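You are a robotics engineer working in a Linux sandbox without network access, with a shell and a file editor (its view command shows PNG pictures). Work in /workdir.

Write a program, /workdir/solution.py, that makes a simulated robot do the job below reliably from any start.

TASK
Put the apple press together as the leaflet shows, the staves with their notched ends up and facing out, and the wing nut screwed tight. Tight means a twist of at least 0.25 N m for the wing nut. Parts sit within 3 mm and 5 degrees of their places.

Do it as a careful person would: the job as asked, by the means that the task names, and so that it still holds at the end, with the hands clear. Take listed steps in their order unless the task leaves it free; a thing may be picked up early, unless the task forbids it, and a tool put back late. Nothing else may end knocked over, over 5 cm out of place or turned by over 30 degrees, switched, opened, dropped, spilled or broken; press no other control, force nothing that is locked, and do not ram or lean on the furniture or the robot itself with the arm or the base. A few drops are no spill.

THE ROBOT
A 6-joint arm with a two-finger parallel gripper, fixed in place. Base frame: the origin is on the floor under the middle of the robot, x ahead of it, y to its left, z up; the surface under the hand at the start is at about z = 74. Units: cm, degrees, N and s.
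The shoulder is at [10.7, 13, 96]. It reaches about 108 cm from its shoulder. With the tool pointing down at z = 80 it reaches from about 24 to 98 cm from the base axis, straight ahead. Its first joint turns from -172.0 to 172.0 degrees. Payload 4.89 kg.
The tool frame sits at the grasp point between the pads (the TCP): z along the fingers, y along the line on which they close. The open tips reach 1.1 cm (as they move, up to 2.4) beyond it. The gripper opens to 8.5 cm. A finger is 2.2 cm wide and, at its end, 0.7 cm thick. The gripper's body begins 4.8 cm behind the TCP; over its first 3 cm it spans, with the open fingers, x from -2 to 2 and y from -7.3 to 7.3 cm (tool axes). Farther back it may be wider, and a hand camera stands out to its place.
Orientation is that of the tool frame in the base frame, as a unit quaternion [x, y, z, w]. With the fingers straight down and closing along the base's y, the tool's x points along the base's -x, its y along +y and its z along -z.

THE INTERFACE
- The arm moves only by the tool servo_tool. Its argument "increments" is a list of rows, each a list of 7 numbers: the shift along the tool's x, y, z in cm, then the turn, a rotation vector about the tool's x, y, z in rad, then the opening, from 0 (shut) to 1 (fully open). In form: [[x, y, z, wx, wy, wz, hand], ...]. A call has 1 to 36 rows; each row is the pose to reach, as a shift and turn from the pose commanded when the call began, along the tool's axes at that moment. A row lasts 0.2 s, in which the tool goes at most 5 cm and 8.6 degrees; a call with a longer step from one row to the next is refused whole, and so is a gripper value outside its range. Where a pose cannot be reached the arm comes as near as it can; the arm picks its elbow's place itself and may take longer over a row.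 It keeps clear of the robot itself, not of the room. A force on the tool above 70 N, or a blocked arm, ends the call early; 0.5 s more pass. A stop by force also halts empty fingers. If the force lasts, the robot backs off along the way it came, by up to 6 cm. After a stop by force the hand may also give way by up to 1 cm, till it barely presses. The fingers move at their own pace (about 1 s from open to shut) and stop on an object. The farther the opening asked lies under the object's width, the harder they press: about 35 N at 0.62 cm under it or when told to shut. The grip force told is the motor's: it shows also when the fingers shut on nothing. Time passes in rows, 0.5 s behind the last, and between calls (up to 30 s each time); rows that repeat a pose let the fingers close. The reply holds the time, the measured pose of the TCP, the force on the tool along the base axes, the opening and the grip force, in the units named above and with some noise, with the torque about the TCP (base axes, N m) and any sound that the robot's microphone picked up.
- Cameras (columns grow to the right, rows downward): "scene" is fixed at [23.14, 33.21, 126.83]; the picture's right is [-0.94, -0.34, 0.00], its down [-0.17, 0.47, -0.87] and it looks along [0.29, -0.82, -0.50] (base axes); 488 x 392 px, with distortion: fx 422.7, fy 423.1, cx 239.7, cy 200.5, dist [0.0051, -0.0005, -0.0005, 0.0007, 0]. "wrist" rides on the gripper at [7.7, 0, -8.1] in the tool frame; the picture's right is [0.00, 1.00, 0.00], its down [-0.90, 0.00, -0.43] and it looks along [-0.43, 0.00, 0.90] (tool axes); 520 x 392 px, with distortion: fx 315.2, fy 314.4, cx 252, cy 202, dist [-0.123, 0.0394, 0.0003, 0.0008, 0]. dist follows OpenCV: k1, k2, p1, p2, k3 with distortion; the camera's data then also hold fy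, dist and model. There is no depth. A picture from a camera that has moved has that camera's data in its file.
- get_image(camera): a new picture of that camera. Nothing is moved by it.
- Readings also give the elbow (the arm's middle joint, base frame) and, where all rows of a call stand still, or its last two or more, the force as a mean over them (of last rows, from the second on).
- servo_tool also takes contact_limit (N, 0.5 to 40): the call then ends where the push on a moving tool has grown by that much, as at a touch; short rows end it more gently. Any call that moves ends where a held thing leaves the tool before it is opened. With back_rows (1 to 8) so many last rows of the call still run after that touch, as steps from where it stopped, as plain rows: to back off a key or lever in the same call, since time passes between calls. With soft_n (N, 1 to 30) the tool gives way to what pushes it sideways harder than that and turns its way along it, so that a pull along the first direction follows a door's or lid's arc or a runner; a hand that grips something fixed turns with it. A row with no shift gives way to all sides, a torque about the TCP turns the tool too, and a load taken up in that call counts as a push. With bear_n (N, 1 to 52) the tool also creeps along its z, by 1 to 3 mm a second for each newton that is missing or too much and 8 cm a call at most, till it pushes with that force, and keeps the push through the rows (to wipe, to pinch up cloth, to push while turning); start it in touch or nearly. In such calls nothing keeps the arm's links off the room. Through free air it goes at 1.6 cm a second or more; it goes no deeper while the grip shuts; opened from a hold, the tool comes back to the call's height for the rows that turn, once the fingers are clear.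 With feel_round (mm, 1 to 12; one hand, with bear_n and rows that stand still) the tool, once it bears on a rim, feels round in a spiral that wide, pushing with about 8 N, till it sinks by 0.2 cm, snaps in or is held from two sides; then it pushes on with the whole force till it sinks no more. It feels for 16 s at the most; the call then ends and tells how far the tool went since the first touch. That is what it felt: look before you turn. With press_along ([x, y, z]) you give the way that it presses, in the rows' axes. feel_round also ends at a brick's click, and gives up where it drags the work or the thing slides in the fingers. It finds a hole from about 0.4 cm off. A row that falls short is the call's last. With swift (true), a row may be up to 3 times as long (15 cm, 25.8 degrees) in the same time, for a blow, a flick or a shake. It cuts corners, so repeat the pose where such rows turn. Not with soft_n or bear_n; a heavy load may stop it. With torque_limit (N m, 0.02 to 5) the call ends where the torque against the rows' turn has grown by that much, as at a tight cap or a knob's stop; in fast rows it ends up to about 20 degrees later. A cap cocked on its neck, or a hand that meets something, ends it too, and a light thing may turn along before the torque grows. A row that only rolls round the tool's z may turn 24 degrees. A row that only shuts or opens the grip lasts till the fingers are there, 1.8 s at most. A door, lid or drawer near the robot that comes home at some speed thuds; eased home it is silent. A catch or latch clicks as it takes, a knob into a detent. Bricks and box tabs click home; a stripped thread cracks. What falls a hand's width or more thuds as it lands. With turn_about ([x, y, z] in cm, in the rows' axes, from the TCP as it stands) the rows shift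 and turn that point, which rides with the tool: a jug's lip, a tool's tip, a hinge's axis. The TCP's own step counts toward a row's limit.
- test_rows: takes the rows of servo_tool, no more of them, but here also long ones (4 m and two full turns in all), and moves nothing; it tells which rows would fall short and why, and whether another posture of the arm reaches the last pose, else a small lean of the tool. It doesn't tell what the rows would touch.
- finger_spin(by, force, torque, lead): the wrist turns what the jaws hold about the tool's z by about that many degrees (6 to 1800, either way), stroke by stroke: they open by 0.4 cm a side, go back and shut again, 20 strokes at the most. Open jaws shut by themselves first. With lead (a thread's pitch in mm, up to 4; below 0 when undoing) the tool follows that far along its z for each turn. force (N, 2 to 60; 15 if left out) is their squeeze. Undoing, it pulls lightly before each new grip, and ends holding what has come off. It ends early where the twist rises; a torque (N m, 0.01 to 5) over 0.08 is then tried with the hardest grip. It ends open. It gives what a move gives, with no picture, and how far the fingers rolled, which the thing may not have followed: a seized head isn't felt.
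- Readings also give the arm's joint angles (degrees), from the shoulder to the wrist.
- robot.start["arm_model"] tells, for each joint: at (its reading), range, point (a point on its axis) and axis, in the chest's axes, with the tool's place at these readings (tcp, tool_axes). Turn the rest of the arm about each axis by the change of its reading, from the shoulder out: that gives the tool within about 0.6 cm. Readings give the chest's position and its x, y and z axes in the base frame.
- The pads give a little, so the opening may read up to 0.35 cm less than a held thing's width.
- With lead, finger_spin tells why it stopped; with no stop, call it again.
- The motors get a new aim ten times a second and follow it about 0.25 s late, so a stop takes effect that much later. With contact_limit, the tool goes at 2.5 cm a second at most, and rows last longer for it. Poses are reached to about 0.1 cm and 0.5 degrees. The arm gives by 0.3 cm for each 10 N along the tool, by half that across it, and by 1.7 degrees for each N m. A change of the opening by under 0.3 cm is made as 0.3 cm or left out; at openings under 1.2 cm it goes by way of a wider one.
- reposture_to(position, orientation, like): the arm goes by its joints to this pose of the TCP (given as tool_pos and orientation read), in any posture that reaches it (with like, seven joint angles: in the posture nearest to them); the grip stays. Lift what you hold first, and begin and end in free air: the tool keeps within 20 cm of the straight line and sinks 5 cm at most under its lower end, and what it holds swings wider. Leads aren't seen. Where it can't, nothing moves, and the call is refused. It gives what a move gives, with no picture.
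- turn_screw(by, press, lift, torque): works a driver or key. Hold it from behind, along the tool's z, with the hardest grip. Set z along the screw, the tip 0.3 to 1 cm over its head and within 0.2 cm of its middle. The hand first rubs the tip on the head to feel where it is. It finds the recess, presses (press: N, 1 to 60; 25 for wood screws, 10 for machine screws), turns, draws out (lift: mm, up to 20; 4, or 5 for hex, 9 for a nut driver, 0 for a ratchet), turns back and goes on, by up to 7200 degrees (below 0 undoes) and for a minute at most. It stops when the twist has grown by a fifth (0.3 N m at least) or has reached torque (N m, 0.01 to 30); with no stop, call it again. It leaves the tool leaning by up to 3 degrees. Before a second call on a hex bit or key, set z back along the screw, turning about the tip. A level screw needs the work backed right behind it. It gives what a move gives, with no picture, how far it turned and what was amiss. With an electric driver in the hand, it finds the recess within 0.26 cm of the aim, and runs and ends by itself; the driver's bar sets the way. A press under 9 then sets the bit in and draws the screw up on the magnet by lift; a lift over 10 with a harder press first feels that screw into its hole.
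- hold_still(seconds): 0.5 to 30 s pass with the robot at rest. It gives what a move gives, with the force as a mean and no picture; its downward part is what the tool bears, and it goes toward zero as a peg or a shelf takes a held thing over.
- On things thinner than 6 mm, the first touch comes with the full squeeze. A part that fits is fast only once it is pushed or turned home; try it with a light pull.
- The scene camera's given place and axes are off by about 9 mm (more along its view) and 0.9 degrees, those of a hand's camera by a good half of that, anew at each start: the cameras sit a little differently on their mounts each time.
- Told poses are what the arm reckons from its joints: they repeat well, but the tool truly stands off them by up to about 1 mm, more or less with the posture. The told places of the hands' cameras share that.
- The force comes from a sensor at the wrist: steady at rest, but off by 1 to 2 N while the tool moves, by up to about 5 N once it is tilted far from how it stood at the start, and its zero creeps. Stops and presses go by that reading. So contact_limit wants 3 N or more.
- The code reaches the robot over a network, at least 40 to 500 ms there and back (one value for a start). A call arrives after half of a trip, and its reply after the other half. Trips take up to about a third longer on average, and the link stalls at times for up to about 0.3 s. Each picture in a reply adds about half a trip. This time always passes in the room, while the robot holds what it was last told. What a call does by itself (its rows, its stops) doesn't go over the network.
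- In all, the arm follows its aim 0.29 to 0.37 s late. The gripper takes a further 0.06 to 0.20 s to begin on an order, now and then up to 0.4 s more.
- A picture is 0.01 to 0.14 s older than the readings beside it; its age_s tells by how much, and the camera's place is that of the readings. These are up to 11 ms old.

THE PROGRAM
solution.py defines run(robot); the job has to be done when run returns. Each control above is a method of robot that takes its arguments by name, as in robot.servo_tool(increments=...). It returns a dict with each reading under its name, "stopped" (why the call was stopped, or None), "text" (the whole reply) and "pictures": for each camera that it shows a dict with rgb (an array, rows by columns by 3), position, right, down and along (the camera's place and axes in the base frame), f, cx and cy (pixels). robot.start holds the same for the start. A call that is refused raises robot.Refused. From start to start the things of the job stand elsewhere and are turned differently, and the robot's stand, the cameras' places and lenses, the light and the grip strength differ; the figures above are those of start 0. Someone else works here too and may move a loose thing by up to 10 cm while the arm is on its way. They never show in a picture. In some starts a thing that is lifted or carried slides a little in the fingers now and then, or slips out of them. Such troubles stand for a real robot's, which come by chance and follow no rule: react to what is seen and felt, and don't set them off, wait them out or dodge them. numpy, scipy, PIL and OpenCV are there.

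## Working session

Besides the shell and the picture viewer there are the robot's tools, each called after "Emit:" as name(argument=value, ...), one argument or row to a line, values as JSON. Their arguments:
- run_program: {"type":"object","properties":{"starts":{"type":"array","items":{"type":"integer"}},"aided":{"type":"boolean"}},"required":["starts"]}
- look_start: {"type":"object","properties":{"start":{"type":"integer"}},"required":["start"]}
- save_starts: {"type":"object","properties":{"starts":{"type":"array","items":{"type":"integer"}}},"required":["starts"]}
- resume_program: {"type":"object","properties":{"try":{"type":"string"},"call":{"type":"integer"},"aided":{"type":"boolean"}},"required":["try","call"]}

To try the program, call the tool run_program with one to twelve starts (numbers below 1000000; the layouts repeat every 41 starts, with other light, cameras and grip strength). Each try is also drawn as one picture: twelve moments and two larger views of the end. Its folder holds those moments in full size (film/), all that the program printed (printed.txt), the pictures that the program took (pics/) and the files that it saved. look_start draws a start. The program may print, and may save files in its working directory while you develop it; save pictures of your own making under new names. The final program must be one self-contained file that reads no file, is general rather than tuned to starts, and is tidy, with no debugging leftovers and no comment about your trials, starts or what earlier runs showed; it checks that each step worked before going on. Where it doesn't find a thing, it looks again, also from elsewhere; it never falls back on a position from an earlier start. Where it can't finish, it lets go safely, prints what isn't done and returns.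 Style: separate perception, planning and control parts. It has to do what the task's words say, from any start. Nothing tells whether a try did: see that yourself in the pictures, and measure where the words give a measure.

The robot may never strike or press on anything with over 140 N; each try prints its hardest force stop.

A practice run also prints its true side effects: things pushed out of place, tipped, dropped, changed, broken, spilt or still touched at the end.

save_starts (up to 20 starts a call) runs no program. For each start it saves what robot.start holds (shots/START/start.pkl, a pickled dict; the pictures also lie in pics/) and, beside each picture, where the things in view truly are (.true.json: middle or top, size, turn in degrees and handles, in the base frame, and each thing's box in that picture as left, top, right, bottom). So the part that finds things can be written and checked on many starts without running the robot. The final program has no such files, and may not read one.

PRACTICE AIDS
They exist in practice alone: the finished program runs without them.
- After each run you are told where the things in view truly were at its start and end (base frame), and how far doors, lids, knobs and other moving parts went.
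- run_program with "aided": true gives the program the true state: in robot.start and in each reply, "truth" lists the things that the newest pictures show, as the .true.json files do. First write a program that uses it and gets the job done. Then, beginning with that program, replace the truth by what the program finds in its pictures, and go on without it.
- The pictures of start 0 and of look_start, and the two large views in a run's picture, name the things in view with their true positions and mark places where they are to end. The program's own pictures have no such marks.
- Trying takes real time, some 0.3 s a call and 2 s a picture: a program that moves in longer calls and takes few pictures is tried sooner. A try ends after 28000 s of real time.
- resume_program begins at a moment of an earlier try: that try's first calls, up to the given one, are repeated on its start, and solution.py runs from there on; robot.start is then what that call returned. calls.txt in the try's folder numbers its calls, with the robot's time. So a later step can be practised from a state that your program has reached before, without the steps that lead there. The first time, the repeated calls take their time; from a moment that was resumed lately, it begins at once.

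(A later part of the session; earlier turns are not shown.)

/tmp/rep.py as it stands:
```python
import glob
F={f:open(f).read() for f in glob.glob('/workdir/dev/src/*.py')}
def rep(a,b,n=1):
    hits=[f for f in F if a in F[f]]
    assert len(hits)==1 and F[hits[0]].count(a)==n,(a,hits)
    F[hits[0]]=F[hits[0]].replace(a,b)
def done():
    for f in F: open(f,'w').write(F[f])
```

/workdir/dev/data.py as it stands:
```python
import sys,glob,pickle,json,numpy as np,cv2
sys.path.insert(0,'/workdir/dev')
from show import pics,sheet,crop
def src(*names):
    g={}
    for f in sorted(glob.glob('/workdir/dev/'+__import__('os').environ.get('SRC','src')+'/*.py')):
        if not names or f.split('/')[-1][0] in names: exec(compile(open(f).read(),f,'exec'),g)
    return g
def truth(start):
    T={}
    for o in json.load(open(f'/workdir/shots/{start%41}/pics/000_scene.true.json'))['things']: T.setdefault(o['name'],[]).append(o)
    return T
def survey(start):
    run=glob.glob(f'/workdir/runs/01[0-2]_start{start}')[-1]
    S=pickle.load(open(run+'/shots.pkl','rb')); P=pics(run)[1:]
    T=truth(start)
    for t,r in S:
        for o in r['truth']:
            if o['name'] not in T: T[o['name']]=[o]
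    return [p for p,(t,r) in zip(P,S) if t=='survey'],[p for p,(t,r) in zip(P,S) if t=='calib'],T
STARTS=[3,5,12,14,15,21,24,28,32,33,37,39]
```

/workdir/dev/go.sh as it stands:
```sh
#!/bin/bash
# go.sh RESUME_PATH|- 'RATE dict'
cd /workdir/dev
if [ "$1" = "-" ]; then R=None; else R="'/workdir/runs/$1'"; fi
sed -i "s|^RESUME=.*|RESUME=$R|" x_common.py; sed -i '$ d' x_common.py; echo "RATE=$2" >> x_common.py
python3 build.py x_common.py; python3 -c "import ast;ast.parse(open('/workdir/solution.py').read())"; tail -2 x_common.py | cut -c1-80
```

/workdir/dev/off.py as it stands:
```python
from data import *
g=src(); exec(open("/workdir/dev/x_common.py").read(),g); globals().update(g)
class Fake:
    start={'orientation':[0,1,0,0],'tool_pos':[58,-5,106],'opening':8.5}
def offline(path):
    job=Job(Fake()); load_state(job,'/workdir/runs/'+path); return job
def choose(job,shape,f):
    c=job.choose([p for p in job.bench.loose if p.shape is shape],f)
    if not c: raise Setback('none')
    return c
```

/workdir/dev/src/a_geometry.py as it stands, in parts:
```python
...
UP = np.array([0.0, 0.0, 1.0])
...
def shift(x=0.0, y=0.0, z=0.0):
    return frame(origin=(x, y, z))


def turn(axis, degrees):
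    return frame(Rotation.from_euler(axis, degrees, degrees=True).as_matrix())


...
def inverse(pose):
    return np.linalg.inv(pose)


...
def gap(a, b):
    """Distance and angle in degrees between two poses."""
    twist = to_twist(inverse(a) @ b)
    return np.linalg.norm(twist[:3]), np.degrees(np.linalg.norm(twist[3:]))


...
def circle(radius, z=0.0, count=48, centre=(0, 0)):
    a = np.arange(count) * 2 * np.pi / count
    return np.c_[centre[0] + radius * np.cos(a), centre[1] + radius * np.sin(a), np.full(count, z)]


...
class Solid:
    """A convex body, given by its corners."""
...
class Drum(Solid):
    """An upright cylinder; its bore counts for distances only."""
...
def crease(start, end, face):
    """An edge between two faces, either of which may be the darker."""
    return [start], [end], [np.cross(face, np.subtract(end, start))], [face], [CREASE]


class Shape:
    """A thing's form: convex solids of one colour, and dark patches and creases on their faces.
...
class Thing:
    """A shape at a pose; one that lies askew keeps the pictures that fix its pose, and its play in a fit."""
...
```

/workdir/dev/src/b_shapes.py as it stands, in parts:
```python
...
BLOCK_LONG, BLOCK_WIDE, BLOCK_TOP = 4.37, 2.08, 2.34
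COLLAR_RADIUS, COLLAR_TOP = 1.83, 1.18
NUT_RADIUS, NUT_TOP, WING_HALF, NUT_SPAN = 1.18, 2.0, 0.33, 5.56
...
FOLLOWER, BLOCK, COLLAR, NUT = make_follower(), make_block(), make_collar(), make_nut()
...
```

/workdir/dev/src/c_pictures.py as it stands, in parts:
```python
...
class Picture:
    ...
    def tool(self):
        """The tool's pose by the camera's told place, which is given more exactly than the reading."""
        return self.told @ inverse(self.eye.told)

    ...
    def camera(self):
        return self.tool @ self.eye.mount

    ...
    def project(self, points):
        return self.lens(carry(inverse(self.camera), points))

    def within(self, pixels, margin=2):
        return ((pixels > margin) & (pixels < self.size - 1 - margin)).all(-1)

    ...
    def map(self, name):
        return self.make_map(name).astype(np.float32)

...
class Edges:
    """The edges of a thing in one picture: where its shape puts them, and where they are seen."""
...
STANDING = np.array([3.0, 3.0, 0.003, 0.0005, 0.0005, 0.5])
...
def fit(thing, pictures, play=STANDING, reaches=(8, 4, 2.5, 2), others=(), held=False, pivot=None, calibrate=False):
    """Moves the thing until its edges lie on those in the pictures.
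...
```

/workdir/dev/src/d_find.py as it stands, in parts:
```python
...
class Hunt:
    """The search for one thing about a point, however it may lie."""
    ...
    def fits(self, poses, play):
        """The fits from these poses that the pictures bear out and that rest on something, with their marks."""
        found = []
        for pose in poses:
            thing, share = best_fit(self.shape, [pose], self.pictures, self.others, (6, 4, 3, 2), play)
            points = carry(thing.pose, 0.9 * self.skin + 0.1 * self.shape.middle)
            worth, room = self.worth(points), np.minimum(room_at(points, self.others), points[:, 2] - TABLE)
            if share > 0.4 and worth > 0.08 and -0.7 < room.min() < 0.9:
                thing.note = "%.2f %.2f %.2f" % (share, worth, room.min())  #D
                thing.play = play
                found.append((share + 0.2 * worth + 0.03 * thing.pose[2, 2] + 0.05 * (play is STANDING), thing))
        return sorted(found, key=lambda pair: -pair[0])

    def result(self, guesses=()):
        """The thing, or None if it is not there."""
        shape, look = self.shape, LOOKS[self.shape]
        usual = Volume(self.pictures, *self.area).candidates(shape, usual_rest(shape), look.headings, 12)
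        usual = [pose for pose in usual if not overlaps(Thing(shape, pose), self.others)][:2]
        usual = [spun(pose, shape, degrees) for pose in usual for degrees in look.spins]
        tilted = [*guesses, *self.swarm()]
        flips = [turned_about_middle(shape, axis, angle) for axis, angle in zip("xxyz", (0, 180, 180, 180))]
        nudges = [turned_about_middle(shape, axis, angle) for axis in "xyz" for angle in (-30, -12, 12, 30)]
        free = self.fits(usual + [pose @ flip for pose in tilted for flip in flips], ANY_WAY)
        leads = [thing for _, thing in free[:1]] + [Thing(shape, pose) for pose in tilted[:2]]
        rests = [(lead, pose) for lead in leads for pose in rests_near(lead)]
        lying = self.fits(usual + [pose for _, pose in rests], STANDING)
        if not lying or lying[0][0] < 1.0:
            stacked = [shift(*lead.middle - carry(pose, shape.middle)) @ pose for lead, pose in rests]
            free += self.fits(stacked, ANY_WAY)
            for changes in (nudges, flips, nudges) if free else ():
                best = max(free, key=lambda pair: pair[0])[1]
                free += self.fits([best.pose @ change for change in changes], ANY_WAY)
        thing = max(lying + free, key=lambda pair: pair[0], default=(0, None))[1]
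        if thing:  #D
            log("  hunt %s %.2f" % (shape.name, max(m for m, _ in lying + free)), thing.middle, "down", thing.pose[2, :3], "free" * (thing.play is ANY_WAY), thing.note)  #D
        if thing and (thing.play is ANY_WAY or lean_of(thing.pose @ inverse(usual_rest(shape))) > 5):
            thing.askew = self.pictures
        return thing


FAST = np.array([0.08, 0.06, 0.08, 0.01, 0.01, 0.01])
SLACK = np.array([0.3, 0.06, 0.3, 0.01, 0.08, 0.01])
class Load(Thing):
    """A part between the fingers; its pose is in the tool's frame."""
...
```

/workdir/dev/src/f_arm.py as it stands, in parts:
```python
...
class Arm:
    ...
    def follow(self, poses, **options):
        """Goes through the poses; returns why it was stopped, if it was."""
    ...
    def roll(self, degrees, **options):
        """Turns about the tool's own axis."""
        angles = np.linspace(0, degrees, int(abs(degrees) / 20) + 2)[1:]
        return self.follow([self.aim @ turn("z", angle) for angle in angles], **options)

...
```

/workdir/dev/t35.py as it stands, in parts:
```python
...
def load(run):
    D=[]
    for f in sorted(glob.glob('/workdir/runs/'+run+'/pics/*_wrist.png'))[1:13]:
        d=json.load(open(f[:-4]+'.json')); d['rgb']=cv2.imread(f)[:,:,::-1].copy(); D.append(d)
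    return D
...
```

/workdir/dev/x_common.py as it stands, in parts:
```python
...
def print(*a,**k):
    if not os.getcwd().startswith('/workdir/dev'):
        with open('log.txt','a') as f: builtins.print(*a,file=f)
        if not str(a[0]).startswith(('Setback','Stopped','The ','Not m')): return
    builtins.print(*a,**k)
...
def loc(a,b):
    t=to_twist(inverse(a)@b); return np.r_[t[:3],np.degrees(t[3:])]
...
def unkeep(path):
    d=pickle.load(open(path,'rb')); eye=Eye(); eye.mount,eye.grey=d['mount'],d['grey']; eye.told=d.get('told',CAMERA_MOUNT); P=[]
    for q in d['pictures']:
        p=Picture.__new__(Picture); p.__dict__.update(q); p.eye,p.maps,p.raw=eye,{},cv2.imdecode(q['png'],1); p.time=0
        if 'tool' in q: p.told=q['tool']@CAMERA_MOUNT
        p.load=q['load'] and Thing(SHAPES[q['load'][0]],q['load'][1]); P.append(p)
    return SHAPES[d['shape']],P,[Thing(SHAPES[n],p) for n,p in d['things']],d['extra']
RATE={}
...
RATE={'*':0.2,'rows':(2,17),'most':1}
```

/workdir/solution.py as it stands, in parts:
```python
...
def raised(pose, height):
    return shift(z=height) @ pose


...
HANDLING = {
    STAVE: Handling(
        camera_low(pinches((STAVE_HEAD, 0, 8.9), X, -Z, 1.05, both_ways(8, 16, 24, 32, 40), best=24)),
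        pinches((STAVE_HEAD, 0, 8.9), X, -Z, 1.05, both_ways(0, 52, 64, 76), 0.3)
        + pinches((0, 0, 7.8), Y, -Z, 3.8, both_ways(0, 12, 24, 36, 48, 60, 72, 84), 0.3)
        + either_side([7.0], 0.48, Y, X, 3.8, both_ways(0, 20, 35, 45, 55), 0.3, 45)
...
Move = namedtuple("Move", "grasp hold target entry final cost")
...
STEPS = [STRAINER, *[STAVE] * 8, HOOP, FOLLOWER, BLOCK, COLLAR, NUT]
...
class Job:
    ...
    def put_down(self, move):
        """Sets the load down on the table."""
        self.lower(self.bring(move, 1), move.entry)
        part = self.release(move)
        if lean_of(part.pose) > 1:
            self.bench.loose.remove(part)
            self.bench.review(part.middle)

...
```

View /workdir/v/a.png

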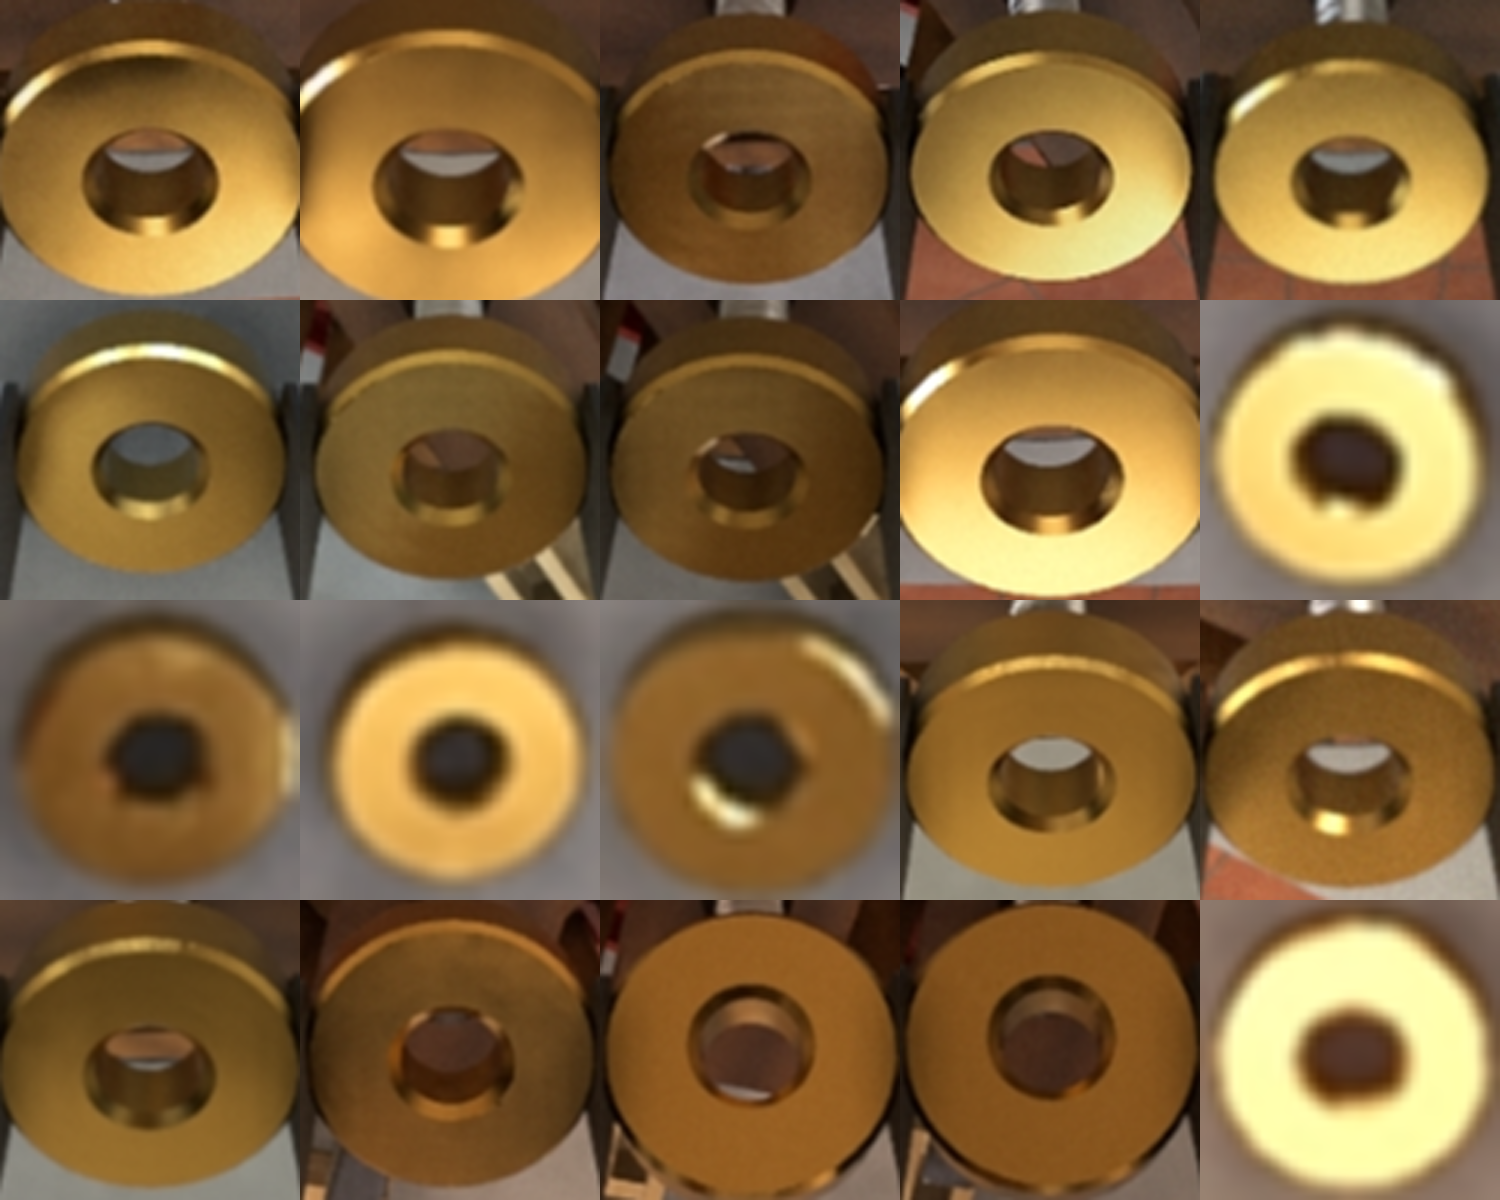

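```bash
cd /workdir/dev; sed -n 85,243p src/a_geometry.py; sed -n 100,130p src/b_shapes.py; sed -n 236,286p src/c_pictures.py
```

```text
def lean_of(pose):
    return np.degrees(np.arccos(np.clip(pose[2, 2], -1, 1)))


def wrap(degrees, period=360.0):
    return (degrees + period / 2) % period - period / 2


def circle(radius, z=0.0, count=48, centre=(0, 0)):
    a = np.arange(count) * 2 * np.pi / count
    return np.c_[centre[0] + radius * np.cos(a), centre[1] + radius * np.sin(a), np.full(count, z)]


def grid(*axes):
    return np.stack(np.meshgrid(*axes, indexing="ij"), -1)


def spread(starts, ends, spacing):
    """Points along line segments, and the index of the segment of each."""
    counts = np.maximum(1, np.round(np.linalg.norm(ends - starts, axis=1) / spacing)).astype(int)
    index = np.repeat(np.arange(len(starts)), counts)
    share = (np.arange(len(index)) - np.repeat(np.cumsum(counts) - counts, counts) + 0.5) / counts[index]
    return starts[index] + (ends - starts)[index] * share[:, None], index


class Solid:
    """A convex body, given by its corners."""

    def __init__(self, points):
        points = np.asarray(points, float)
        hull = ConvexHull(points)
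        self.corners = points[hull.vertices]
        self.planes = np.unique(hull.equations.round(6), axis=0)
        face, side = np.nonzero(hull.neighbors > np.arange(len(hull.neighbors))[:, None])
        normals = np.stack([hull.equations[face, :3], hull.equations[hull.neighbors[face, side], :3]], 1)
        real = (normals[:, 0] * normals[:, 1]).sum(1) < 0.9999
        self.normals = normals[real]
        self.starts = points[hull.simplices[face, (side + 1) % 3]][real]
        self.ends = points[hull.simplices[face, (side + 2) % 3]][real]

    def distance(self, points):
        """A lower bound of each point's distance; below zero inside."""
        return (points @ self.planes[:, :3].T + self.planes[:, 3]).max(-1)

    def crossed(self, eye, points, grow=0.0, beyond=False):
        """Whether the sight line to each point (or on past it) meets the body."""
        offset = self.planes[:, :3] @ eye + self.planes[:, 3] - grow
        slope = (points - eye) @ self.planes[:, :3].T
        where = -offset / np.where(np.abs(slope) < 1e-9, 1e-9, slope)
        enter = np.where(slope < 0, where, 0).max(1)
        leave = np.where(slope >= 0, where, np.inf if beyond else 1).min(1, initial=1e9)
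        return enter < np.minimum(leave, 1e9 if beyond else 1)

    def skin(self, spacing):
        """Points all over the surface."""
        points = [self.corners, spread(self.starts, self.ends, 0.7 * spacing)[0]]
        low, high = self.corners.min(0), self.corners.max(0)
        inner = grid(*(np.linspace(a, b, int((b - a) / spacing) + 2) for a, b in zip(low, high))).reshape(-1, 3)
        depth = inner @ self.planes[:, :3].T + self.planes[:, 3]
        near = (depth.max(1) < 1e-6) & (depth.max(1) > -0.7 * spacing)
        return np.concatenate(points + [(inner - depth.max(1)[:, None] * self.planes[depth.argmax(1), :3])[near]])

    def outline(self, eye):
        """The edges of the silhouette, with the outward direction at each."""
        facing = np.einsum("ijk,ik->ij", self.normals, eye - self.starts) > 0
        rim = facing[:, 0] != facing[:, 1]
        return self.starts[rim], self.ends[rim], self.normals[rim].sum(1)


def box(x, y, z):
    return Solid(list(itertools.product(x, y, z)))


class Drum(Solid):
    """An upright cylinder; its bore counts for distances only."""

    def __init__(self, radius, low, high, bore=-np.inf):
        count = 48 if radius > 3 else 24
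        super().__init__(np.r_[circle(radius, low, count), circle(radius, high, count)])
        self.sizes = radius, low, high, bore

    def distance(self, points):
        radius, low, high, bore = self.sizes
        r, z = np.hypot(points[..., 0], points[..., 1]), points[..., 2]
        return np.maximum(np.maximum(r - radius, bore - r), np.maximum(low - z, z - high))


OUTLINE, SHADE, CREASE = range(3)


def dark_patch(loop, dark_inside=True, face=1.0):
    """The edges of a level loop (anticlockwise) where a face meets something darker."""
    loop = np.asarray(loop, float)
    ends = np.roll(loop, -1, 0)
    inward = unit(np.cross(UP, ends - loop))
    return loop, ends, inward if dark_inside else -inward, np.tile(UP * face, (len(loop), 1)), np.full(len(loop), SHADE)


def crease(start, end, face):
    """An edge between two faces, either of which may be the darker."""
    return [start], [end], [np.cross(face, np.subtract(end, start))], [face], [CREASE]


class Shape:
    """A thing's form: convex solids of one colour, and dark patches and creases on their faces.

    Where given, only the solids of outlined show as edges, and those of bulk take up its room.
    """

    def __init__(self, name, colour, solids, patches=(), outlined=None, bulk=None):
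        self.name, self.colour, self.solids = name, colour, solids
        self.outlined = solids if outlined is None else outlined
        self.bulk = bulk or solids
        self.patches = [np.concatenate(column) for column in zip(*patches)]
        self.corners = np.concatenate([solid.corners for solid in self.bulk])
        self.middle = (self.corners.min(0) + self.corners.max(0)) / 2
        self.radius = np.linalg.norm(self.corners - self.middle, axis=1).max()

    def distance(self, points):
        return np.min([solid.distance(points) for solid in self.bulk], 0)

    def hides(self, eye, points, grow=0.0):
        hidden = np.zeros(len(points), bool)
        for solid in self.solids:
            hidden |= solid.crossed(eye, points, grow)
        return hidden

    def edges(self, eye, spacing):
        """Points on the edges seen from eye: place, whole edge, outward way, and kind."""
        found = []
        for solid in self.outlined:
            starts, ends, outward = solid.outline(eye)
            points, index = spread(starts, ends, spacing)
            free = np.ones(len(points), bool)
            for other in self.solids:
                if other is not solid:
                    free &= ~other.crossed(eye, points + 0.06 * unit(outward[index]), beyond=True)
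            index = index[free]
            found.append((points[free], (ends - starts)[index], outward[index], np.full(len(index), OUTLINE)))
        if self.patches:
            starts, ends, dark, face, kind = self.patches
            points, index = spread(starts, ends, spacing)
            free = (unit(eye - points) * face[index]).sum(1) > 0.25
            free &= ~self.hides(eye, points + 0.03 * face[index], -0.01)
            index = index[free]
            found.append((points[free], (ends - starts)[index], dark[index], kind[index]))
        return [np.concatenate(column) for column in zip(*found)]


class Thing:
    """A shape at a pose; one that lies askew keeps the pictures that fix its pose, and its play in a fit."""

    def __init__(self, shape, pose):
        self.shape, self.pose, self.askew, self.play = shape, pose, [], None

    @property
    def middle(self):
        return carry(self.pose, self.shape.middle)



def make_block():
    solid = box((-BLOCK_LONG, BLOCK_LONG), (-BLOCK_WIDE, BLOCK_WIDE), (0, BLOCK_TOP))
    return Shape("block", "walnut", [solid])


def make_collar():
    return Shape("collar", "brass", [Drum(COLLAR_RADIUS, 0, COLLAR_TOP)])


def make_nut():
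    wings = [Solid([(side * x, y, z) for x, z in WING for y in (-WING_HALF, WING_HALF)]) for side in (1, -1)]
    return Shape("wing nut", "red", [Drum(NUT_RADIUS - 0.02, 0, NUT_TOP)] + wings)


def make_holder():
    plate = box((-HOLDER_LONG, HOLDER_LONG), (-HOLDER_WIDE, HOLDER_WIDE), (0, HOLDER_PLATE))
    rails = [box((-RAIL_LONG, RAIL_LONG), (side * RAIL_INNER, side * RAIL_OUTER), (0, RAIL_TOP)) for side in (1, -1)]
    return Shape("stave holder", "pine", [plate] + rails)


def make_leaflet():
    """The origin is the middle of the lower edge; the sheet leans back toward +x."""
    section = [(0, 0), (LEAFLET_RIDGE, LEAFLET_TOP), (LEAFLET_DEPTH, 0)]
    return Shape("leaflet", "paper", [Solid([(x, y, z) for x, z in section for y in (-LEAFLET_HALF, LEAFLET_HALF)])])


BASE, STAVE, STRAINER, HOOP = make_base(), make_stave(), make_strainer(), make_hoop()
FOLLOWER, BLOCK, COLLAR, NUT = make_follower(), make_block(), make_collar(), make_nut()
LEAFLET, HOLDER = make_leaflet(), make_holder()

    def agreement(self, tolerance=1.0):
        """The number of edge points that are seen where the shape puts them, and of all.

        Of a held thing the long edges count for less, for they look the same when it slides.
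        """
        worth = self.worth if self.held else np.ones(len(self.points))
        return ((np.abs(self.misfit()) < tolerance) * self.weight) @ worth, worth.sum()


# How far a pose may be off in a fit: along three axes, and about them in radians.
STANDING = np.array([3.0, 3.0, 0.003, 0.0005, 0.0005, 0.5])
UNMOVED = np.array([0.15, 0.15, 0.003, 0.0005, 0.0005, 0.02])
ON_SPINDLE = np.array([0.1, 0.1, 0.003, 0.0005, 0.0005, 0.2])
ANY_WAY = np.array([2.0, 2.0, 2.0, 0.3, 0.3, 0.3])
MOUNT_PLAY = np.array([0.5, 0.5, 0.5, 0.012, 0.012, 0.012])
EDGE_NOISE = 1.0


def fit(thing, pictures, play=STANDING, reaches=(8, 4, 2.5, 2), others=(), held=False, pivot=None, calibrate=False):
    """Moves the thing until its edges lie on those in the pictures.

    play is how far it may be off along and about the axes that its pose is given in (turning
    about pivot); with calibrate the camera's mount is found as well.  Returns the share of its
    edges that is then seen in place.
    """
    eye, prior = pictures[0].eye, thing.pose.copy()
    axes = np.kron(np.eye(4), prior[:3, :3])
    axes[6:, 6:] = np.eye(6)
    axes[:3, 3:6] = prior[:3, :3] @ np.cross(thing.shape.middle if pivot is None else pivot, np.eye(3))
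    firmness = axes.T @ np.diag(1 / np.r_[play, MOUNT_PLAY if calibrate else np.full(6, 1e-6)] ** 2) @ axes
    for reach in reaches:
        found = [Edges(picture, thing, reach, others, held) for picture in pictures]
        found = [edges for edges in found if len(edges.points)]
        marks = [Edges(picture, Thing(PAD_MARKS, np.eye(4)), reach, held=True) for picture in pictures[:3 * calibrate]]
        for scale in (0.5 * reach, 0.35 * reach, 0.25 * reach):
            off = np.r_[to_twist(inverse(prior) @ thing.pose), to_twist(inverse(eye.told) @ eye.mount) * calibrate]
            normal, right = firmness, firmness @ off
            for edges in found + marks:
                misfit, slopes = edges.misfit(), np.hstack(edges.slopes())
                slopes[:, :6] *= edges.thing is thing
                weight = edges.weight * edges.worth / (1 + (misfit / scale) ** 2) ** 2 / EDGE_NOISE ** 2
                normal = normal + slopes.T @ (slopes * weight[:, None])
                right = right + slopes.T @ (misfit * weight)
            change = -np.linalg.solve(normal, right)
            thing.pose = thing.pose @ from_twist(change[:6])
            if calibrate:
                eye.mount = eye.mount @ from_twist(change[6:])
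    good, total = np.sum([edges.agreement() for edges in found] + [(0, 0)], axis=0)
    return good / max(total, 25)
```

```bash
cd /workdir/dev; export OMP_NUM_THREADS=1; cat > t63.py <<'E'
from off import *
g['log']=lambda *a,**k:None; g['overlay']=lambda *a,**k:None
D=[]
for f in sorted(glob.glob('/workdir/runs/0[3-9]*/held*.pkl')):
    if '047_start80' in f: continue
    d=pickle.load(open(f,'rb'))
    if d['shape']=='collar': D.append((f[14:],*unkeep(f)[1:]))
def ring(r,z,face=UP):
    c=circle(r,z,24); return [crease(a,b,face) for a,b in zip(c,np.roll(c,-1,0))]
def make(R,H,c,r,top=False):
    s=Solid(np.concatenate([circle(a,z,24) for a,z in((R-c,0),(R,c),(R,H-c),(R-c,H))])) if c else Drum(R,0,H)
    return Shape('collar','brass',[s],(ring(r,H) if r else [])+(ring(R-c,H) if top else []),bulk=[Drum(R,0,H)])
def rate(*a):
    sh=make(*a); S=[];O=[]
    for f,P,things,pose in D:
        if '069_start97' in f: continue
        t=Thing(sh,pose); s=fit(t,P,FAST,(3,2),things,held=True,pivot=inverse(pose)[:3,3])
        t=Thing(sh,pose); s2=fit(t,P,SLACK,(6,3,2),things,held=True,pivot=inverse(pose)[:3,3]); S.append((s,s2)); O.append(loc(pose,t.pose)[[0,2,4]])
    print(a,np.mean(S,0),np.min(S,0),'off',np.mean(O,0),np.std(O,0))
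if __name__=='__main__':
  print(len(D))
  for a in [(1.83,1.18,0,0),(1.83,1.18,0,.75),(1.83,1.18,0,.8),(1.83,1.18,0,.85),(1.88,1.2,.1,.8),(1.9,1.2,.1,.8),(1.9,1.2,.15,.8),(1.9,1.2,.1,.8,True),(1.9,1.2,.15,.8,True),(1.9,1.2,.12,.78,True),(1.9,1.2,.12,.82,True)]: rate(*a)
E
python3 t63.py
```

```text
41
(1.83, 1.18, 0, 0) [0.82 0.84] [0.69 0.71] off [0.01 0.05 0.15] [0.05 0.11 0.9 ]
(1.83, 1.18, 0, 0.75) [0.66 0.67] [0.48 0.57] off [0.   0.04 0.15] [0.05 0.1  0.71]
(1.83, 1.18, 0, 0.8) [0.84 0.87] [0.71 0.65] off [ 0.    0.08 -0.02] [0.04 0.09 0.82]
(1.83, 1.18, 0, 0.85) [0.66 0.7 ] [0.54 0.6 ] off [ 0.01  0.11 -0.04] [0.07 0.12 1.38]
(1.88, 1.2, 0.1, 0.8) [0.88 0.88] [0.8 0.8] off [-0.    0.06 -0.02] [0.02 0.05 0.24]
(1.9, 1.2, 0.1, 0.8) [0.88 0.88] [0.8  0.79] off [ 0.   -0.01  0.01] [0.03 0.05 0.33]
(1.9, 1.2, 0.15, 0.8) [0.88 0.88] [0.8  0.79] off [-0.    0.06 -0.08] [0.02 0.06 0.35]
(1.9, 1.2, 0.1, 0.8, True) [0.91 0.9 ] [0.8  0.69] off [ 0.   -0.01  0.02] [0.02 0.05 0.16]
(1.9, 1.2, 0.15, 0.8, True) [0.87 0.88] [0.7  0.73] off [-0.    0.14 -0.08] [0.03 0.05 0.45]
(1.9, 1.2, 0.12, 0.78, True) [0.9 0.9] [0.76 0.74] off [-0.    0.06 -0.03] [0.02 0.05 0.17]
(1.9, 1.2, 0.12, 0.82, True) [0.9 0.9] [0.72 0.72] off [-0.    0.04  0.02] [0.02 0.05 0.12]
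```

```bash
cd /workdir/dev; export OMP_NUM_THREADS=1; cat > t64.py <<'E'
exec(open('t63.py').read().split("if __name__")[0])
V={'old':make(1.83,1.18,0,0),'mouth':make(1.9,1.2,.1,.8),'top':make(1.9,1.2,.1,.8,True)}
for f,P,things,pose in D:
    if '069_start97' in f:
        for n,sh in V.items():
            R=[]
            for ang in (0,-5,5,-12,12,-22,22,-32,32):
              for depth in (0,.5):
                down=-P[0].tool[2,:3]*[1,0,1]
                t=Thing(sh,shift(*depth*down)@turn('y',ang)@pose); R.append((fit(t,P,SLACK,(6,3,2),things,held=True,pivot=inverse(pose)[:3,3]),ang,t))
            s,ang,t=max(R,key=lambda r:r[0]); print(f,n,'%.2f'%s,ang,loc(pose,t.pose),'nominal %.2f'%fit(Thing(sh,pose),P,FAST,(3,2),things,held=True))
S={n:[] for n in V}; seen=set()
for f in sorted(glob.glob('/workdir/runs/06*/hunt*.pkl'))[::4]:
    shape,P,things,pt=unkeep(f); C=[t for t in things if t.shape is COLLAR and t.pose[2,3]<75]
    if not C: continue
    for p in P[:4]:
        if not p.within(p.project(C[0].middle),20): continue
        oth=[t for t in things if t is not C[0]]
        if len(Edges(p,C[0],3,oth).points)<20: continue
        for n,sh in V.items():
            t=Thing(sh,C[0].pose); s=fit(t,[p],STANDING,(6,3,2),oth); S[n].append((s,np.linalg.norm(t.middle-C[0].middle),np.linalg.norm(p.camera[:3,3]-t.middle)))
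for n in V:
    a=np.array(S[n]); print(n,len(a),np.percentile(a[:,0],[2,10,50,90]),np.percentile(a[:,1],[50,90]),np.percentile(a[:,2],[10,50,90]))
E
python3 t64.py
```

```text
069_start97/held_0909_22.pkl old 0.85 0 [ 0.19  0.02 -0.36 -1.39  8.49  0.  ] nominal 0.60
069_start97/held_0909_22.pkl mouth 0.84 5 [-0.09 -0.02 -0.01 -0.19  0.32  0.02] nominal 0.79
069_start97/held_0909_22.pkl top 0.85 -5 [-0.06 -0.01 -0.04  0.02 -0.38  0.03] nominal 0.85
069_start97/held_0924_23.pkl old 0.83 -5 [-0.17 -0.03  0.52  0.72 -4.33  0.01] nominal 0.51
069_start97/held_0924_23.pkl mouth 0.66 -5 [ 0.02  0.01  0.3   1.33 -7.87  0.02] nominal 0.47
069_start97/held_0924_23.pkl top 0.56 -5 [-0.03 -0.01  0.37  1.14 -7.14 -0.01] nominal 0.44
069_start97/held_0967_24.pkl old 0.82 5 [-0.16 -0.02  0.1  -1.08  7.14 -0.01] nominal 0.81
069_start97/held_0967_24.pkl mouth 0.65 0 [ 0.14  0.04 -0.18  0.84 -4.72  0.02] nominal 0.57
069_start97/held_0967_24.pkl top 0.55 -12 [ 0.15  0.04 -0.15  1.   -6.07  0.  ] nominal 0.51
old 171 [0.79 0.89 0.97 1.  ] [0.06 0.13] [33.03 46.28 57.13]
mouth 171 [0.76 0.82 0.89 0.96] [0.05 0.13] [33.03 46.27 57.16]
top 171 [0.76 0.8  0.87 0.94] [0.05 0.12] [33.03 46.26 57.11]
```

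```bash
cd /workdir/dev; export OMP_NUM_THREADS=1; python3 - <<'E'
exec(open('/tmp/rep.py').read())
rep("COLLAR_RADIUS, COLLAR_TOP = 1.83, 1.18","COLLAR_RADIUS, COLLAR_TOP, COLLAR_BEVEL, COLLAR_MOUTH = 1.9, 1.2, 0.1, 0.8")
rep('''    return Shape("collar", "brass", [Drum(COLLAR_RADIUS, 0, COLLAR_TOP)])
''','''    wall = Drum(COLLAR_RADIUS, COLLAR_BEVEL, COLLAR_TOP - COLLAR_BEVEL)
    faces = Drum(COLLAR_RADIUS - COLLAR_BEVEL, 0, COLLAR_TOP)
    rings = [(circle(radius, z, 24), way) for radius in (COLLAR_MOUTH, COLLAR_RADIUS - COLLAR_BEVEL)
             for z, way in ((0, -UP), (COLLAR_TOP, UP))]
    creases = [crease(ring[k - 1], ring[k], way) for ring, way in rings for k in range(24)]
    solid = Solid(np.r_[wall.corners, faces.corners])
    return Shape("collar", "brass", [solid], creases, bulk=[Drum(COLLAR_RADIUS, 0, COLLAR_TOP)])
''')
done()
E
python3 - <<'E'
from off import *
g['log']=lambda *a,**k:None; g['overlay']=lambda *a,**k:None
for f in sorted(glob.glob('/workdir/runs/0[3-9]*/h*.pkl')):
    if '047_start80' in f or pickle.load(open(f,'rb'))['shape']!='collar': continue
    shape,P,things,x=unkeep(f)
    if 'held' in f:
        L=Load(shape,x,3.8); s=L.follow(P[0],things,1); print(f[14:],'%.2f'%s,loc(x,L.pose)) if gap(x,L.pose)[0]>0.01 or s<0.8 else 0
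    else:
        t=Hunt(shape,P,things,x).result(); print(f[14:],t and (t.middle,t.pose[2,:3],t.note,bool(t.askew)))
E
```

```text
030_start26/hunt_0791_17.pkl (array([ 48.49, -29.32,  74.6 ]), array([ 0., -0.,  1.]), '0.90 0.97 0.06', False)
032_start38/hunt_1059_26.pkl (array([51.92, 23.01, 74.6 ]), array([ 0., -0.,  1.]), '0.88 0.91 0.06', False)
034_start47/hunt_0622_14.pkl (array([ 65.35, -40.93,  74.6 ]), array([-0., -0.,  1.]), '0.87 0.49 0.06', False)
044_start52/hunt_0887_15.pkl (array([60.93,  3.08, 74.6 ]), array([-0.,  0.,  1.]), '0.88 0.98 0.06', False)
044_start56/held_0806_15.pkl 0.80 [ 0. -0.  0. -0.  0.  0.]
047_start57/hunt_0864_20.pkl (array([67.04, 30.06, 74.6 ]), array([ 0., -0.,  1.]), '0.90 0.98 0.06', False)
047_start84/hunt_1304_30.pkl (array([77.75, 20.03, 74.6 ]), array([-0., -0.,  1.]), '0.86 0.87 0.06', False)
062_start14/hunt_0652_14.pkl (array([41.43, 46.15, 74.6 ]), array([ 0., -0.,  1.]), '0.92 0.97 0.06', False)
062_start3/hunt_1079_24.pkl (array([55.52,  5.85, 74.6 ]), array([0., 0., 1.]), '0.80 0.90 0.06', False)
062_start3/hunt_1130_25.pkl (array([57.74, -1.49, 74.6 ]), array([ 0., -0.,  1.]), '0.85 0.93 0.06', False)
066_start19/hunt_0849_17.pkl (array([48.09, -3.89, 74.6 ]), array([-0., -0.,  1.]), '0.87 0.75 0.06', False)
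066_start19/hunt_1147_24.pkl (array([74.49, -1.46, 74.6 ]), array([-0.,  0.,  1.]), '0.85 0.98 0.06', False)
066_start26/hunt_1552_34.pkl (array([ 59.74, -22.48,  74.6 ]), array([-0., -0.,  1.]), '0.90 0.98 0.06', False)
066_start8/hunt_1801_44.pkl (array([ 42.87, -21.24,  74.6 ]), array([0., 0., 1.]), '0.88 0.97 0.06', False)
069_start83/hunt_0760_14.pkl (array([ 63.65, -14.73,  74.6 ]), array([0., 0., 1.]), '0.88 0.96 0.06', False)
069_start97/held_0924_23.pkl 0.43 [ 0.  0. -0. -0. -0. -0.]
069_start97/held_0967_24.pkl 0.51 [ 0.  0.  0. -0.  0. -0.]
069_start97/hunt_0885_21.pkl (array([42.45, 12.5 , 74.45]), array([ 0.05, -0.  ,  1.  ]), '0.90 0.94 -0.17', True)
```

```bash
cd /workdir/dev; export OMP_NUM_THREADS=1 OPENBLAS_NUM_THREADS=1; cat > t65.py <<'E'
from off import *
import sys
g['log']=lambda *a,**k:None
new={**pickle.load(open('/tmp/new_0.pkl','rb')),**pickle.load(open('/tmp/new_1.pkl','rb'))}
L=[f for f,t in sorted(new.items()) if t[1] is not None and np.sort(np.abs(t[1][2,:3]))[1]>0.004 and '066_start34' not in f]
old=Hunt.fits
def one(f):
    R=[]
    def fits(s,poses,play):
        r=old(s,poses,play); R.extend(r); return r
    Hunt.fits=fits
    shape,P,things,pt=unkeep(f); Hunt(shape,P,things,pt).result()
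    a=max([r for r in R if r[1].play is STANDING],key=lambda r:r[0],default=None); b=max([r for r in R if r[1].play is not STANDING],key=lambda r:r[0],default=None)
    if a and b and 0<b[0]-a[0]<0.2: print(f[14:],shape.name,len(P),'%.2f %.2f'%(a[0],b[0]),'d %.2f'%np.linalg.norm(a[1].middle-b[1].middle),'dz %.2f'%(b[1].middle-a[1].middle)[2],a[1].pose[2,:3],b[1].pose[2,:3],flush=True)
from multiprocessing import Pool
print(len(L)); Pool(2).map(one,L,1)
E
timeout 575 python3 t65.py
```

```text
95
030_start27/hunt_1034_21.pkl wing nut 4 1.00 1.17 d 0.06 dz -0.05 [ 0. -1.  0.] [-0.17  0.98 -0.  ]
040_start50/hunt_0768_2.pkl wing nut 4 0.96 1.16 d 0.05 dz 0.02 [-0.  1.  0.] [ 0.28 -0.96 -0.  ]
040_start50/hunt_0861_4.pkl wing nut 4 1.01 1.11 d 0.02 dz 0.01 [-0.  1. -0.] [-0.17  0.98 -0.  ]
040_start50/hunt_1082_9.pkl wing nut 4 1.12 1.14 d 0.03 dz -0.03 [ 0.  1. -0.] [ 0.13  0.99 -0.01]
040_start50/hunt_0890_5.pkl wing nut 8 0.93 1.11 d 0.06 dz 0.06 [ 0. -1. -0.] [ 0.17 -0.99  0.01]
040_start50/hunt_1114_10.pkl wing nut 8 1.06 1.15 d 0.05 dz 0.04 [ 0.  1. -0.] [ 0.13  0.99 -0.  ]
041_start46/hunt_0840_3.pkl wing nut 4 0.99 1.16 d 0.05 dz -0.05 [0. 1. 0.] [-0.3  -0.96  0.01]
052_start80/hunt_0900_19.pkl wing nut 4 1.03 1.08 d 0.11 dz -0.10 [0. 1. 0.] [-0.22 -0.97 -0.05]
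052_start80/hunt_0927_20.pkl wing nut 8 0.93 1.12 d 0.02 dz -0.01 [-0. -1. -0.] [-0.23 -0.97 -0.01]
062_start492027/hunt_1872_45.pkl stave 8 0.96 1.13 d 0.75 dz 0.03 [1. 0. 0.] [ 1.   -0.01 -0.02]
066_start19/hunt_1147_25.pkl wing nut 4 1.00 1.15 d 0.02 dz 0.01 [-0. -1.  0.] [-0.28 -0.96  0.01]
066_start36/hunt_0737_17.pkl stave 4 0.83 0.86 d 0.18 dz 0.13 [-1.  0. -0.] [1.   0.01 0.08]
066_start36/hunt_1183_33.pkl stave 4 0.89 0.90 d 0.06 dz -0.06 [-1. -0. -0.] [-1.    0.02 -0.02]
066_start8/hunt_1895_46.pkl wing nut 4 1.00 1.17 d 0.05 dz 0.04 [-0. -1.  0.] [-0.26 -0.97  0.  ]
066_start8/hunt_2019_49.pkl wing nut 4 1.01 1.14 d 0.01 dz 0.00 [ 0.  1. -0.] [ 0.21  0.98 -0.01]
066_start8/hunt_2351_58.pkl wing nut 8 1.13 1.15 d 0.04 dz 0.04 [ 0.  1. -0.] [ 0.07  1.   -0.  ]
066_start8/hunt_2430_60.pkl wing nut 4 1.04 1.17 d 0.06 dz -0.05 [-0. -1. -0.] [-0.25 -0.97  0.02]
```

```bash
cd /workdir/dev; python3 - <<'E'
exec(open('/tmp/rep.py').read())
rep("0.05 * (play is STANDING)","0.1 * (play is STANDING)")
rep("lying[0][0] < 1.0:","lying[0][0] < 1.05:")
done()
E
sed -n 50,82p x_common.py; cat build.py; cat off.py
```

```text
    b,a=job.bench,job.arm
    pack=lambda L:[(t.shape.name,t.pose) for t in L]
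    pickle.dump(dict(base=b.base.pose,mounted=pack(b.mounted),loose=pack(b.loose),scenery=pack(b.scenery),told=a.eye.told,mount=a.eye.mount,grey=a.eye.grey,aim=a.aim,jaws=a.jaws,n=a.robot.n,
        table=b.table.corners,clutter=b.clutter[0].shape.__dict__),open('state_%d.pkl'%a.robot.n,'wb'))
    print('STATE',a.robot.n,'t',a.reading['t'])
    if 'swing' in RATE and len(b.mounted)==13:
        rng=np.random.default_rng(int(a.reading['t']*10)); true=b.places
        by={s:rng.choice([-1,1])*rng.uniform(*RATE['swing']) for s in(HOOP,BLOCK)}; print('SABOTAGE swing',list(by.values()))
        b.places=lambda s:[true(s)[0]@turn('z',by[s])] if s in by else true(s)
        job.square_up(); b.places=true; print('SABOTAGE done')
        for p in b.mounted:
            if p.shape in by: p.pose=true(p.shape)[0]
def load_state(job,path):
    d=pickle.load(open(path,'rb')); b,a=job.bench,job.arm
    un=lambda L:[Thing(SHAPES[n],p) for n,p in L]
    b.base=Thing(BASE,d['base']); b.mounted,b.loose,b.scenery=un(d['mounted']),un(d['loose']),un(d['scenery']); b.table=Solid(d['table'])
    a.eye.mount,a.eye.grey,a.aim,a.jaws=d['mount'],d['grey'],d['aim'],d['jaws']
    a.eye.told=d.get('told',CAMERA_MOUNT)
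    if hasattr(a.robot,'n'): a.robot.n=d['n']
    c=Clutter.__new__(Clutter); c.__dict__.update(d['clutter']); b.clutter=[Thing(c,np.eye(4))]
RESUME=None
def resume(job):
    a=job.arm
    if RESUME or a.reading['t']>30:
        path=RESUME or min(sorted(glob.glob('/workdir/runs/0[3-9]*/state_*.pkl')),key=lambda f:sum(gap(pickle.load(open(f,'rb'))['aim'],a.pose)*np.array([1,.1])).round(2))
        print('resumed',path); load_state(job,path); job.robot.start=dict(job.robot.start,pictures={'scene':dict(position=[0,0,100],along=[1,0,-1])})
        if gap(a.aim,a.pose)[0]>.5: a.aim,a.samples,a.jaws=a.pose,0,0.0
        if 'lay' in RATE:
            shape=STEPS[len(job.bench.mounted)]; part=[p for p in job.bench.loose if p.shape is shape][0]; pl=job.planner(shape); roll=levelling(part)
            taking=pl.costs(part.pose@roll,part,True,2.5,pl.every); others=job.bench.obstacles(part)
            spots=list(itertools.islice(spots_for(shape,others,job.bench.table,part.middle,job.bench.base.middle),2))
            poses,there,_=pl.stops(spots,[turn(*RATE['lay'])],part,pl.every,np.zeros(len(pl.every)))
            job.take(part,turned(pl.cheapest(taking,poses,there,0,False),roll)); job.put_down(job.move)
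"""usage: build.py [--final] [extra dev files]"""
import glob,sys
final='--final' in sys.argv
files=sorted(glob.glob('/workdir/dev/src/*.py'))+[a for a in sys.argv[1:] if a!='--final']
parts=[open(f).read().rstrip('\n') for f in files]
text='\n\n\n'.join(parts)+'\n'
if final: text=''.join(l for l in text.splitlines(True) if not l.rstrip().endswith('#D'))
open('/workdir/solution.py','w').write(text)
from data import *
g=src(); exec(open("/workdir/dev/x_common.py").read(),g); globals().update(g)
class Fake:
    start={'orientation':[0,1,0,0],'tool_pos':[58,-5,106],'opening':8.5}
def offline(path):
    job=Job(Fake()); load_state(job,'/workdir/runs/'+path); return job
def choose(job,shape,f):
    c=job.choose([p for p in job.bench.loose if p.shape is shape],f)
    if not c: raise Setback('none')
    return c
```

```bash
cd /workdir/dev; python3 - <<'E'
s=open('x_common.py').read()
s=s.replace("""        if 'lay' in RATE:
""","""        if 'held' in RATE:
            shape,P,things,pose=unkeep(RATE['held']); b=job.bench; b.loose=[t for t in things[1+len(b.mounted):] if t.shape in STEPS]
            hold=inverse(pose); grasp=min(HANDLING[shape].grasps,key=lambda g:np.abs(g.pose-hold).sum())
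            a.load=Load(shape,pose,a.opening); job.move=Move(grasp,hold,raised(a.pose@pose,-2),0.5,False,0)
            try: job.put_down(job.move)
            except Setback as e: print('Setback:',e)
        if 'lay' in RATE:
""")
open('x_common.py','w').write(s)
E
./go.sh 069_start90/state_381.pkl "{'*':0,'held':'/workdir/runs/069_start90/held_2020_45.pkl'}"
```

```text
    if rng.random()<RATE.get(a.load.shape.name,RATE['*']): FUSE[:]=int(rng.integ
RATE={'*':0,'held':'/workdir/runs/069_start90/held_2020_45.pkl'}
```

Emit:
resume_program(
  try="069_start90",
  call=787,
)

```text
start 90: the program ran to its end; ended at 2725 s after 301 calls; force stops 0; side effects: none; picture: runs/070_start90/film.png
truly, at the start (base frame, cm): press base middle [51.2, -44.1, 84.0], turned -90.0 degrees; oak stave middle [43.4, -11.2, 79.5], turned -109.0 degrees; oak stave middle [48.8, -16.7, 79.5], turned -21.0 degrees; oak stave middle [47.6, -0.3, 79.5], turned -61.0 degrees; oak stave middle [65.0, -1.0, 79.5], turned 13.0 degrees; oak stave middle [46.2, -26.6, 79.5], turned 82.0 degrees; oak stave middle [53.8, 3.2, 79.5], turned -78.0 degrees; oak stave middle [69.6, -30.5, 79.5], turned -70.0 degrees; oak stave middle [39.7, -3.5, 79.5], turned 132.0 degrees; steel strainer middle [59.1, -62.7, 75.2], turned 145.0 degrees; iron hoop middle [37.9, -69.6, 74.9], turned 92.0 degrees; beech follower middle [53.2, -76.6, 78.6], turned 98.0 degrees; pressing block middle [34.0, -39.7, 75.2], turned -159.0 degrees; brass collar middle [32.5, -17.7, 74.6], turned 126.0 degrees; wing nut middle [37.9, -30.1, 75.2], turned 87.0 degrees; stave holder middle [56.0, -18.0, 75.3], turned -90.0 degrees
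truly, at the end (base frame, cm): press base middle [51.2, -44.1, 84.0], turned -90.0 degrees; oak stave middle [56.6, -48.4, 82.5], turned 45.0 degrees; oak stave middle [48.0, -39.7, 82.5], turned -136.0 degrees; oak stave middle [52.3, -38.0, 82.5], turned 180.0 degrees; oak stave middle [58.4, -44.1, 82.5], turned 90.0 degrees; oak stave middle [56.6, -39.8, 82.5], turned 135.0 degrees; oak stave middle [46.2, -44.0, 82.5], turned -90.0 degrees; oak stave middle [52.3, -50.2, 82.5], turned -1.0 degrees; oak stave middle [48.0, -48.3, 82.5], turned -45.0 degrees; iron hoop middle [52.2, -44.1, 86.5], turned 90.0 degrees; beech follower middle [52.3, -44.0, 84.0], turned -176.0 degrees; pressing block middle [52.2, -44.0, 89.8], turned -90.0 degrees; brass collar middle [52.3, -44.0, 91.6], turned 159.0 degrees; wing nut middle [52.3, -44.1, 93.9], turned 173.0 degrees
Setback: the stave has swung in the fingers
Setback: the hoop is not where it was
The press is put together; its wing nut is tight at 0.56 N m.
```

```bash
cd /workdir; grep -v "support\|down \|  base\|turn " runs/070_start90/log.txt | cut -c1-140 | head -80
```

```text
resumed /workdir/runs/069_start90/state_381.pkl
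  held 0.01 -0.03 0.18 [-2.08 -0.02 -0.87 -0.37 15.03  0.08]
Setback: the stave has swung in the fingers
STATE 385 t 2023.6
  held 0.30 0.25 0.24 [ 0. -0.  0.  0.  0. -0.]
  found stave off 99.00
stave [ 67.79 -60.13  74.7 ] cost 13.6 False lean 0
  confirm 1.00 [ 0.   -0.   -0.    0.    0.   -0.05]
  confirm 1.00 [ 0.   -0.   -0.    0.   -0.   -0.07]
   shut t 2148.7  [0.3, 0.2, -0.1] 3.8 
  held 0.81 0.36 0.66 [0. 0. 0. 0. 0. 0.]
stave [52.   3.  79.5] cost 1.7 True lean 24
  confirm 0.95 [-0.18 -0.05 -0.    0.   -0.   -0.76]
  confirm 0.95 [-0.03  0.02 -0.    0.   -0.    0.17]
   shut t 2197.1  [1.9, 0.1, -0.1] 0.99 
  held 0.71 0.68 0.57 [ 0. -0.  0.  0.  0.  0.]
   seat 0 short 0.04 err [-0.05 -0.06]
STATE 473 t 2226.3
hoop [ 37.86 -69.56  74.86] cost 1.8 True lean 12
  confirm 0.97 [ 0.   -0.03  0.   -0.01  0.    0.09]
  confirm 0.05 [-0.35 -0.4  -0.    0.   -0.   11.53]
Setback: the hoop is not where it was
   at [ 37.56 -59.15  85.61] t 2242.1  [0.0, 0.3, -1.4] 3.8 
  found hoop off 99.00
hoop [ 40.83 -63.88  74.86] cost 1.8 True lean 12
  confirm 0.77 [-0.   -0.09  0.    0.    0.   -0.1 ]
  confirm 0.86 [ 0.01 -0.    0.    0.01  0.    0.01]
   shut t 2315.8  [1.6, 0.7, 0.1] 1.4 
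  held 0.93 0.51 0.77 [-0.  0.  0. -0.  0.  0.]
   seat 0 short 0.01 err [-0.04 -0.02]
STATE 512 t 2339.4
follower [ 53.2  -76.52  78.55] cost 1.2 True lean 28
  confirm 0.93 [ 0.03 -0.07  0.   -0.    0.   -7.37]
  confirm 0.78 [-0.    0.    0.   -0.    0.   -1.42]
   shut t 2356.4  [-1.1, 0.3, -1.3] 2.96 
  held 0.77 0.47 0.65 [ 0. -0. -0. -0. -0. -0.]
   seat 0 short -0.04 err [-0.05  0.02]
STATE 533 t 2385.1
block [ 70.   -27.    75.17] cost 0.6 True lean 0
  confirm 0.85 [-0.02  0.02  0.   -0.    0.   -0.04]
  confirm 0.86 [-0.01  0.02  0.   -0.    0.    0.01]
   shut t 2406.5  [0.6, 0.4, -0.4] 4.21 
  held 0.63 0.59 0.65 [-0.02 -0.    0.03  0.08  1.35  0.02]
   seat 0 short 0.07 err [0.05 0.02]
STATE 557 t 2434.1
collar [ 32.48 -17.72  74.6 ] cost 3.3 True lean 12
  confirm 0.94 [-0.05  0.06  0.    0.   -0.   -1.76]
  confirm 0.94 [-0.02  0.02  0.    0.    0.   -0.53]
   shut t 2453.9  [1.1, 0.2, 0.1] 3.72 
  held 1.00 0.28 0.85 [ 0. -0.  0.  0.  0.  0.]
   seat 0 short -0.03 err [-0.    0.04]
STATE 581 t 2480.3
wing nut [ 72.97 -11.93  75.2 ] cost 3.0 False lean 45
  confirm 0.98 [ 0.04 -0.17 -0.    0.    0.   -0.17]
  confirm 0.92 [-0.    0.01 -0.    0.    0.    0.12]
   shut t 2502.8  [2.9, 1.5, 0.5] 5.56 
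  held 0.81 0.87 0.79 [-0.    0.   -0.14 -0.    0.   -0.  ]
wing nut [ 73.   -12.    75.69] cost 0.0 True lean 0
  swung hoop 0.79 -0.2  0.62 171.2
  swung block 0.79 0.0  0.79 -180.0
  confirm 0.97 [  0.07  -0.07   0.     0.    -0.   179.68]
  confirm 0.97 [-0.01  0.01  0.    0.    0.   -0.02]
   shut t 2558.3  [0.3, 0.3, 0.1] 5.56 
  held 0.92 0.82 0.80 [ 0.  0.  0.  0. -0.  0.]
   seat 0 short -0.13 err [0.01 0.06]
   pull [ 0.   -0.01  0.    0.    0.    0.11] t 2584.6 STOP [-0.8, 0.8, -1.4] 5.56 
   twist [-0.05, -0.02, 0.42]
   twist [0.02, -0.01, 0.56]
   tight after 2173.355994345735
  swung hoop 0.82 0.0  0.65 109.1
  swung block 0.67 0.1  0.68 179.9
The press is put together; its wing nut is tight at 0.56 N m.
```

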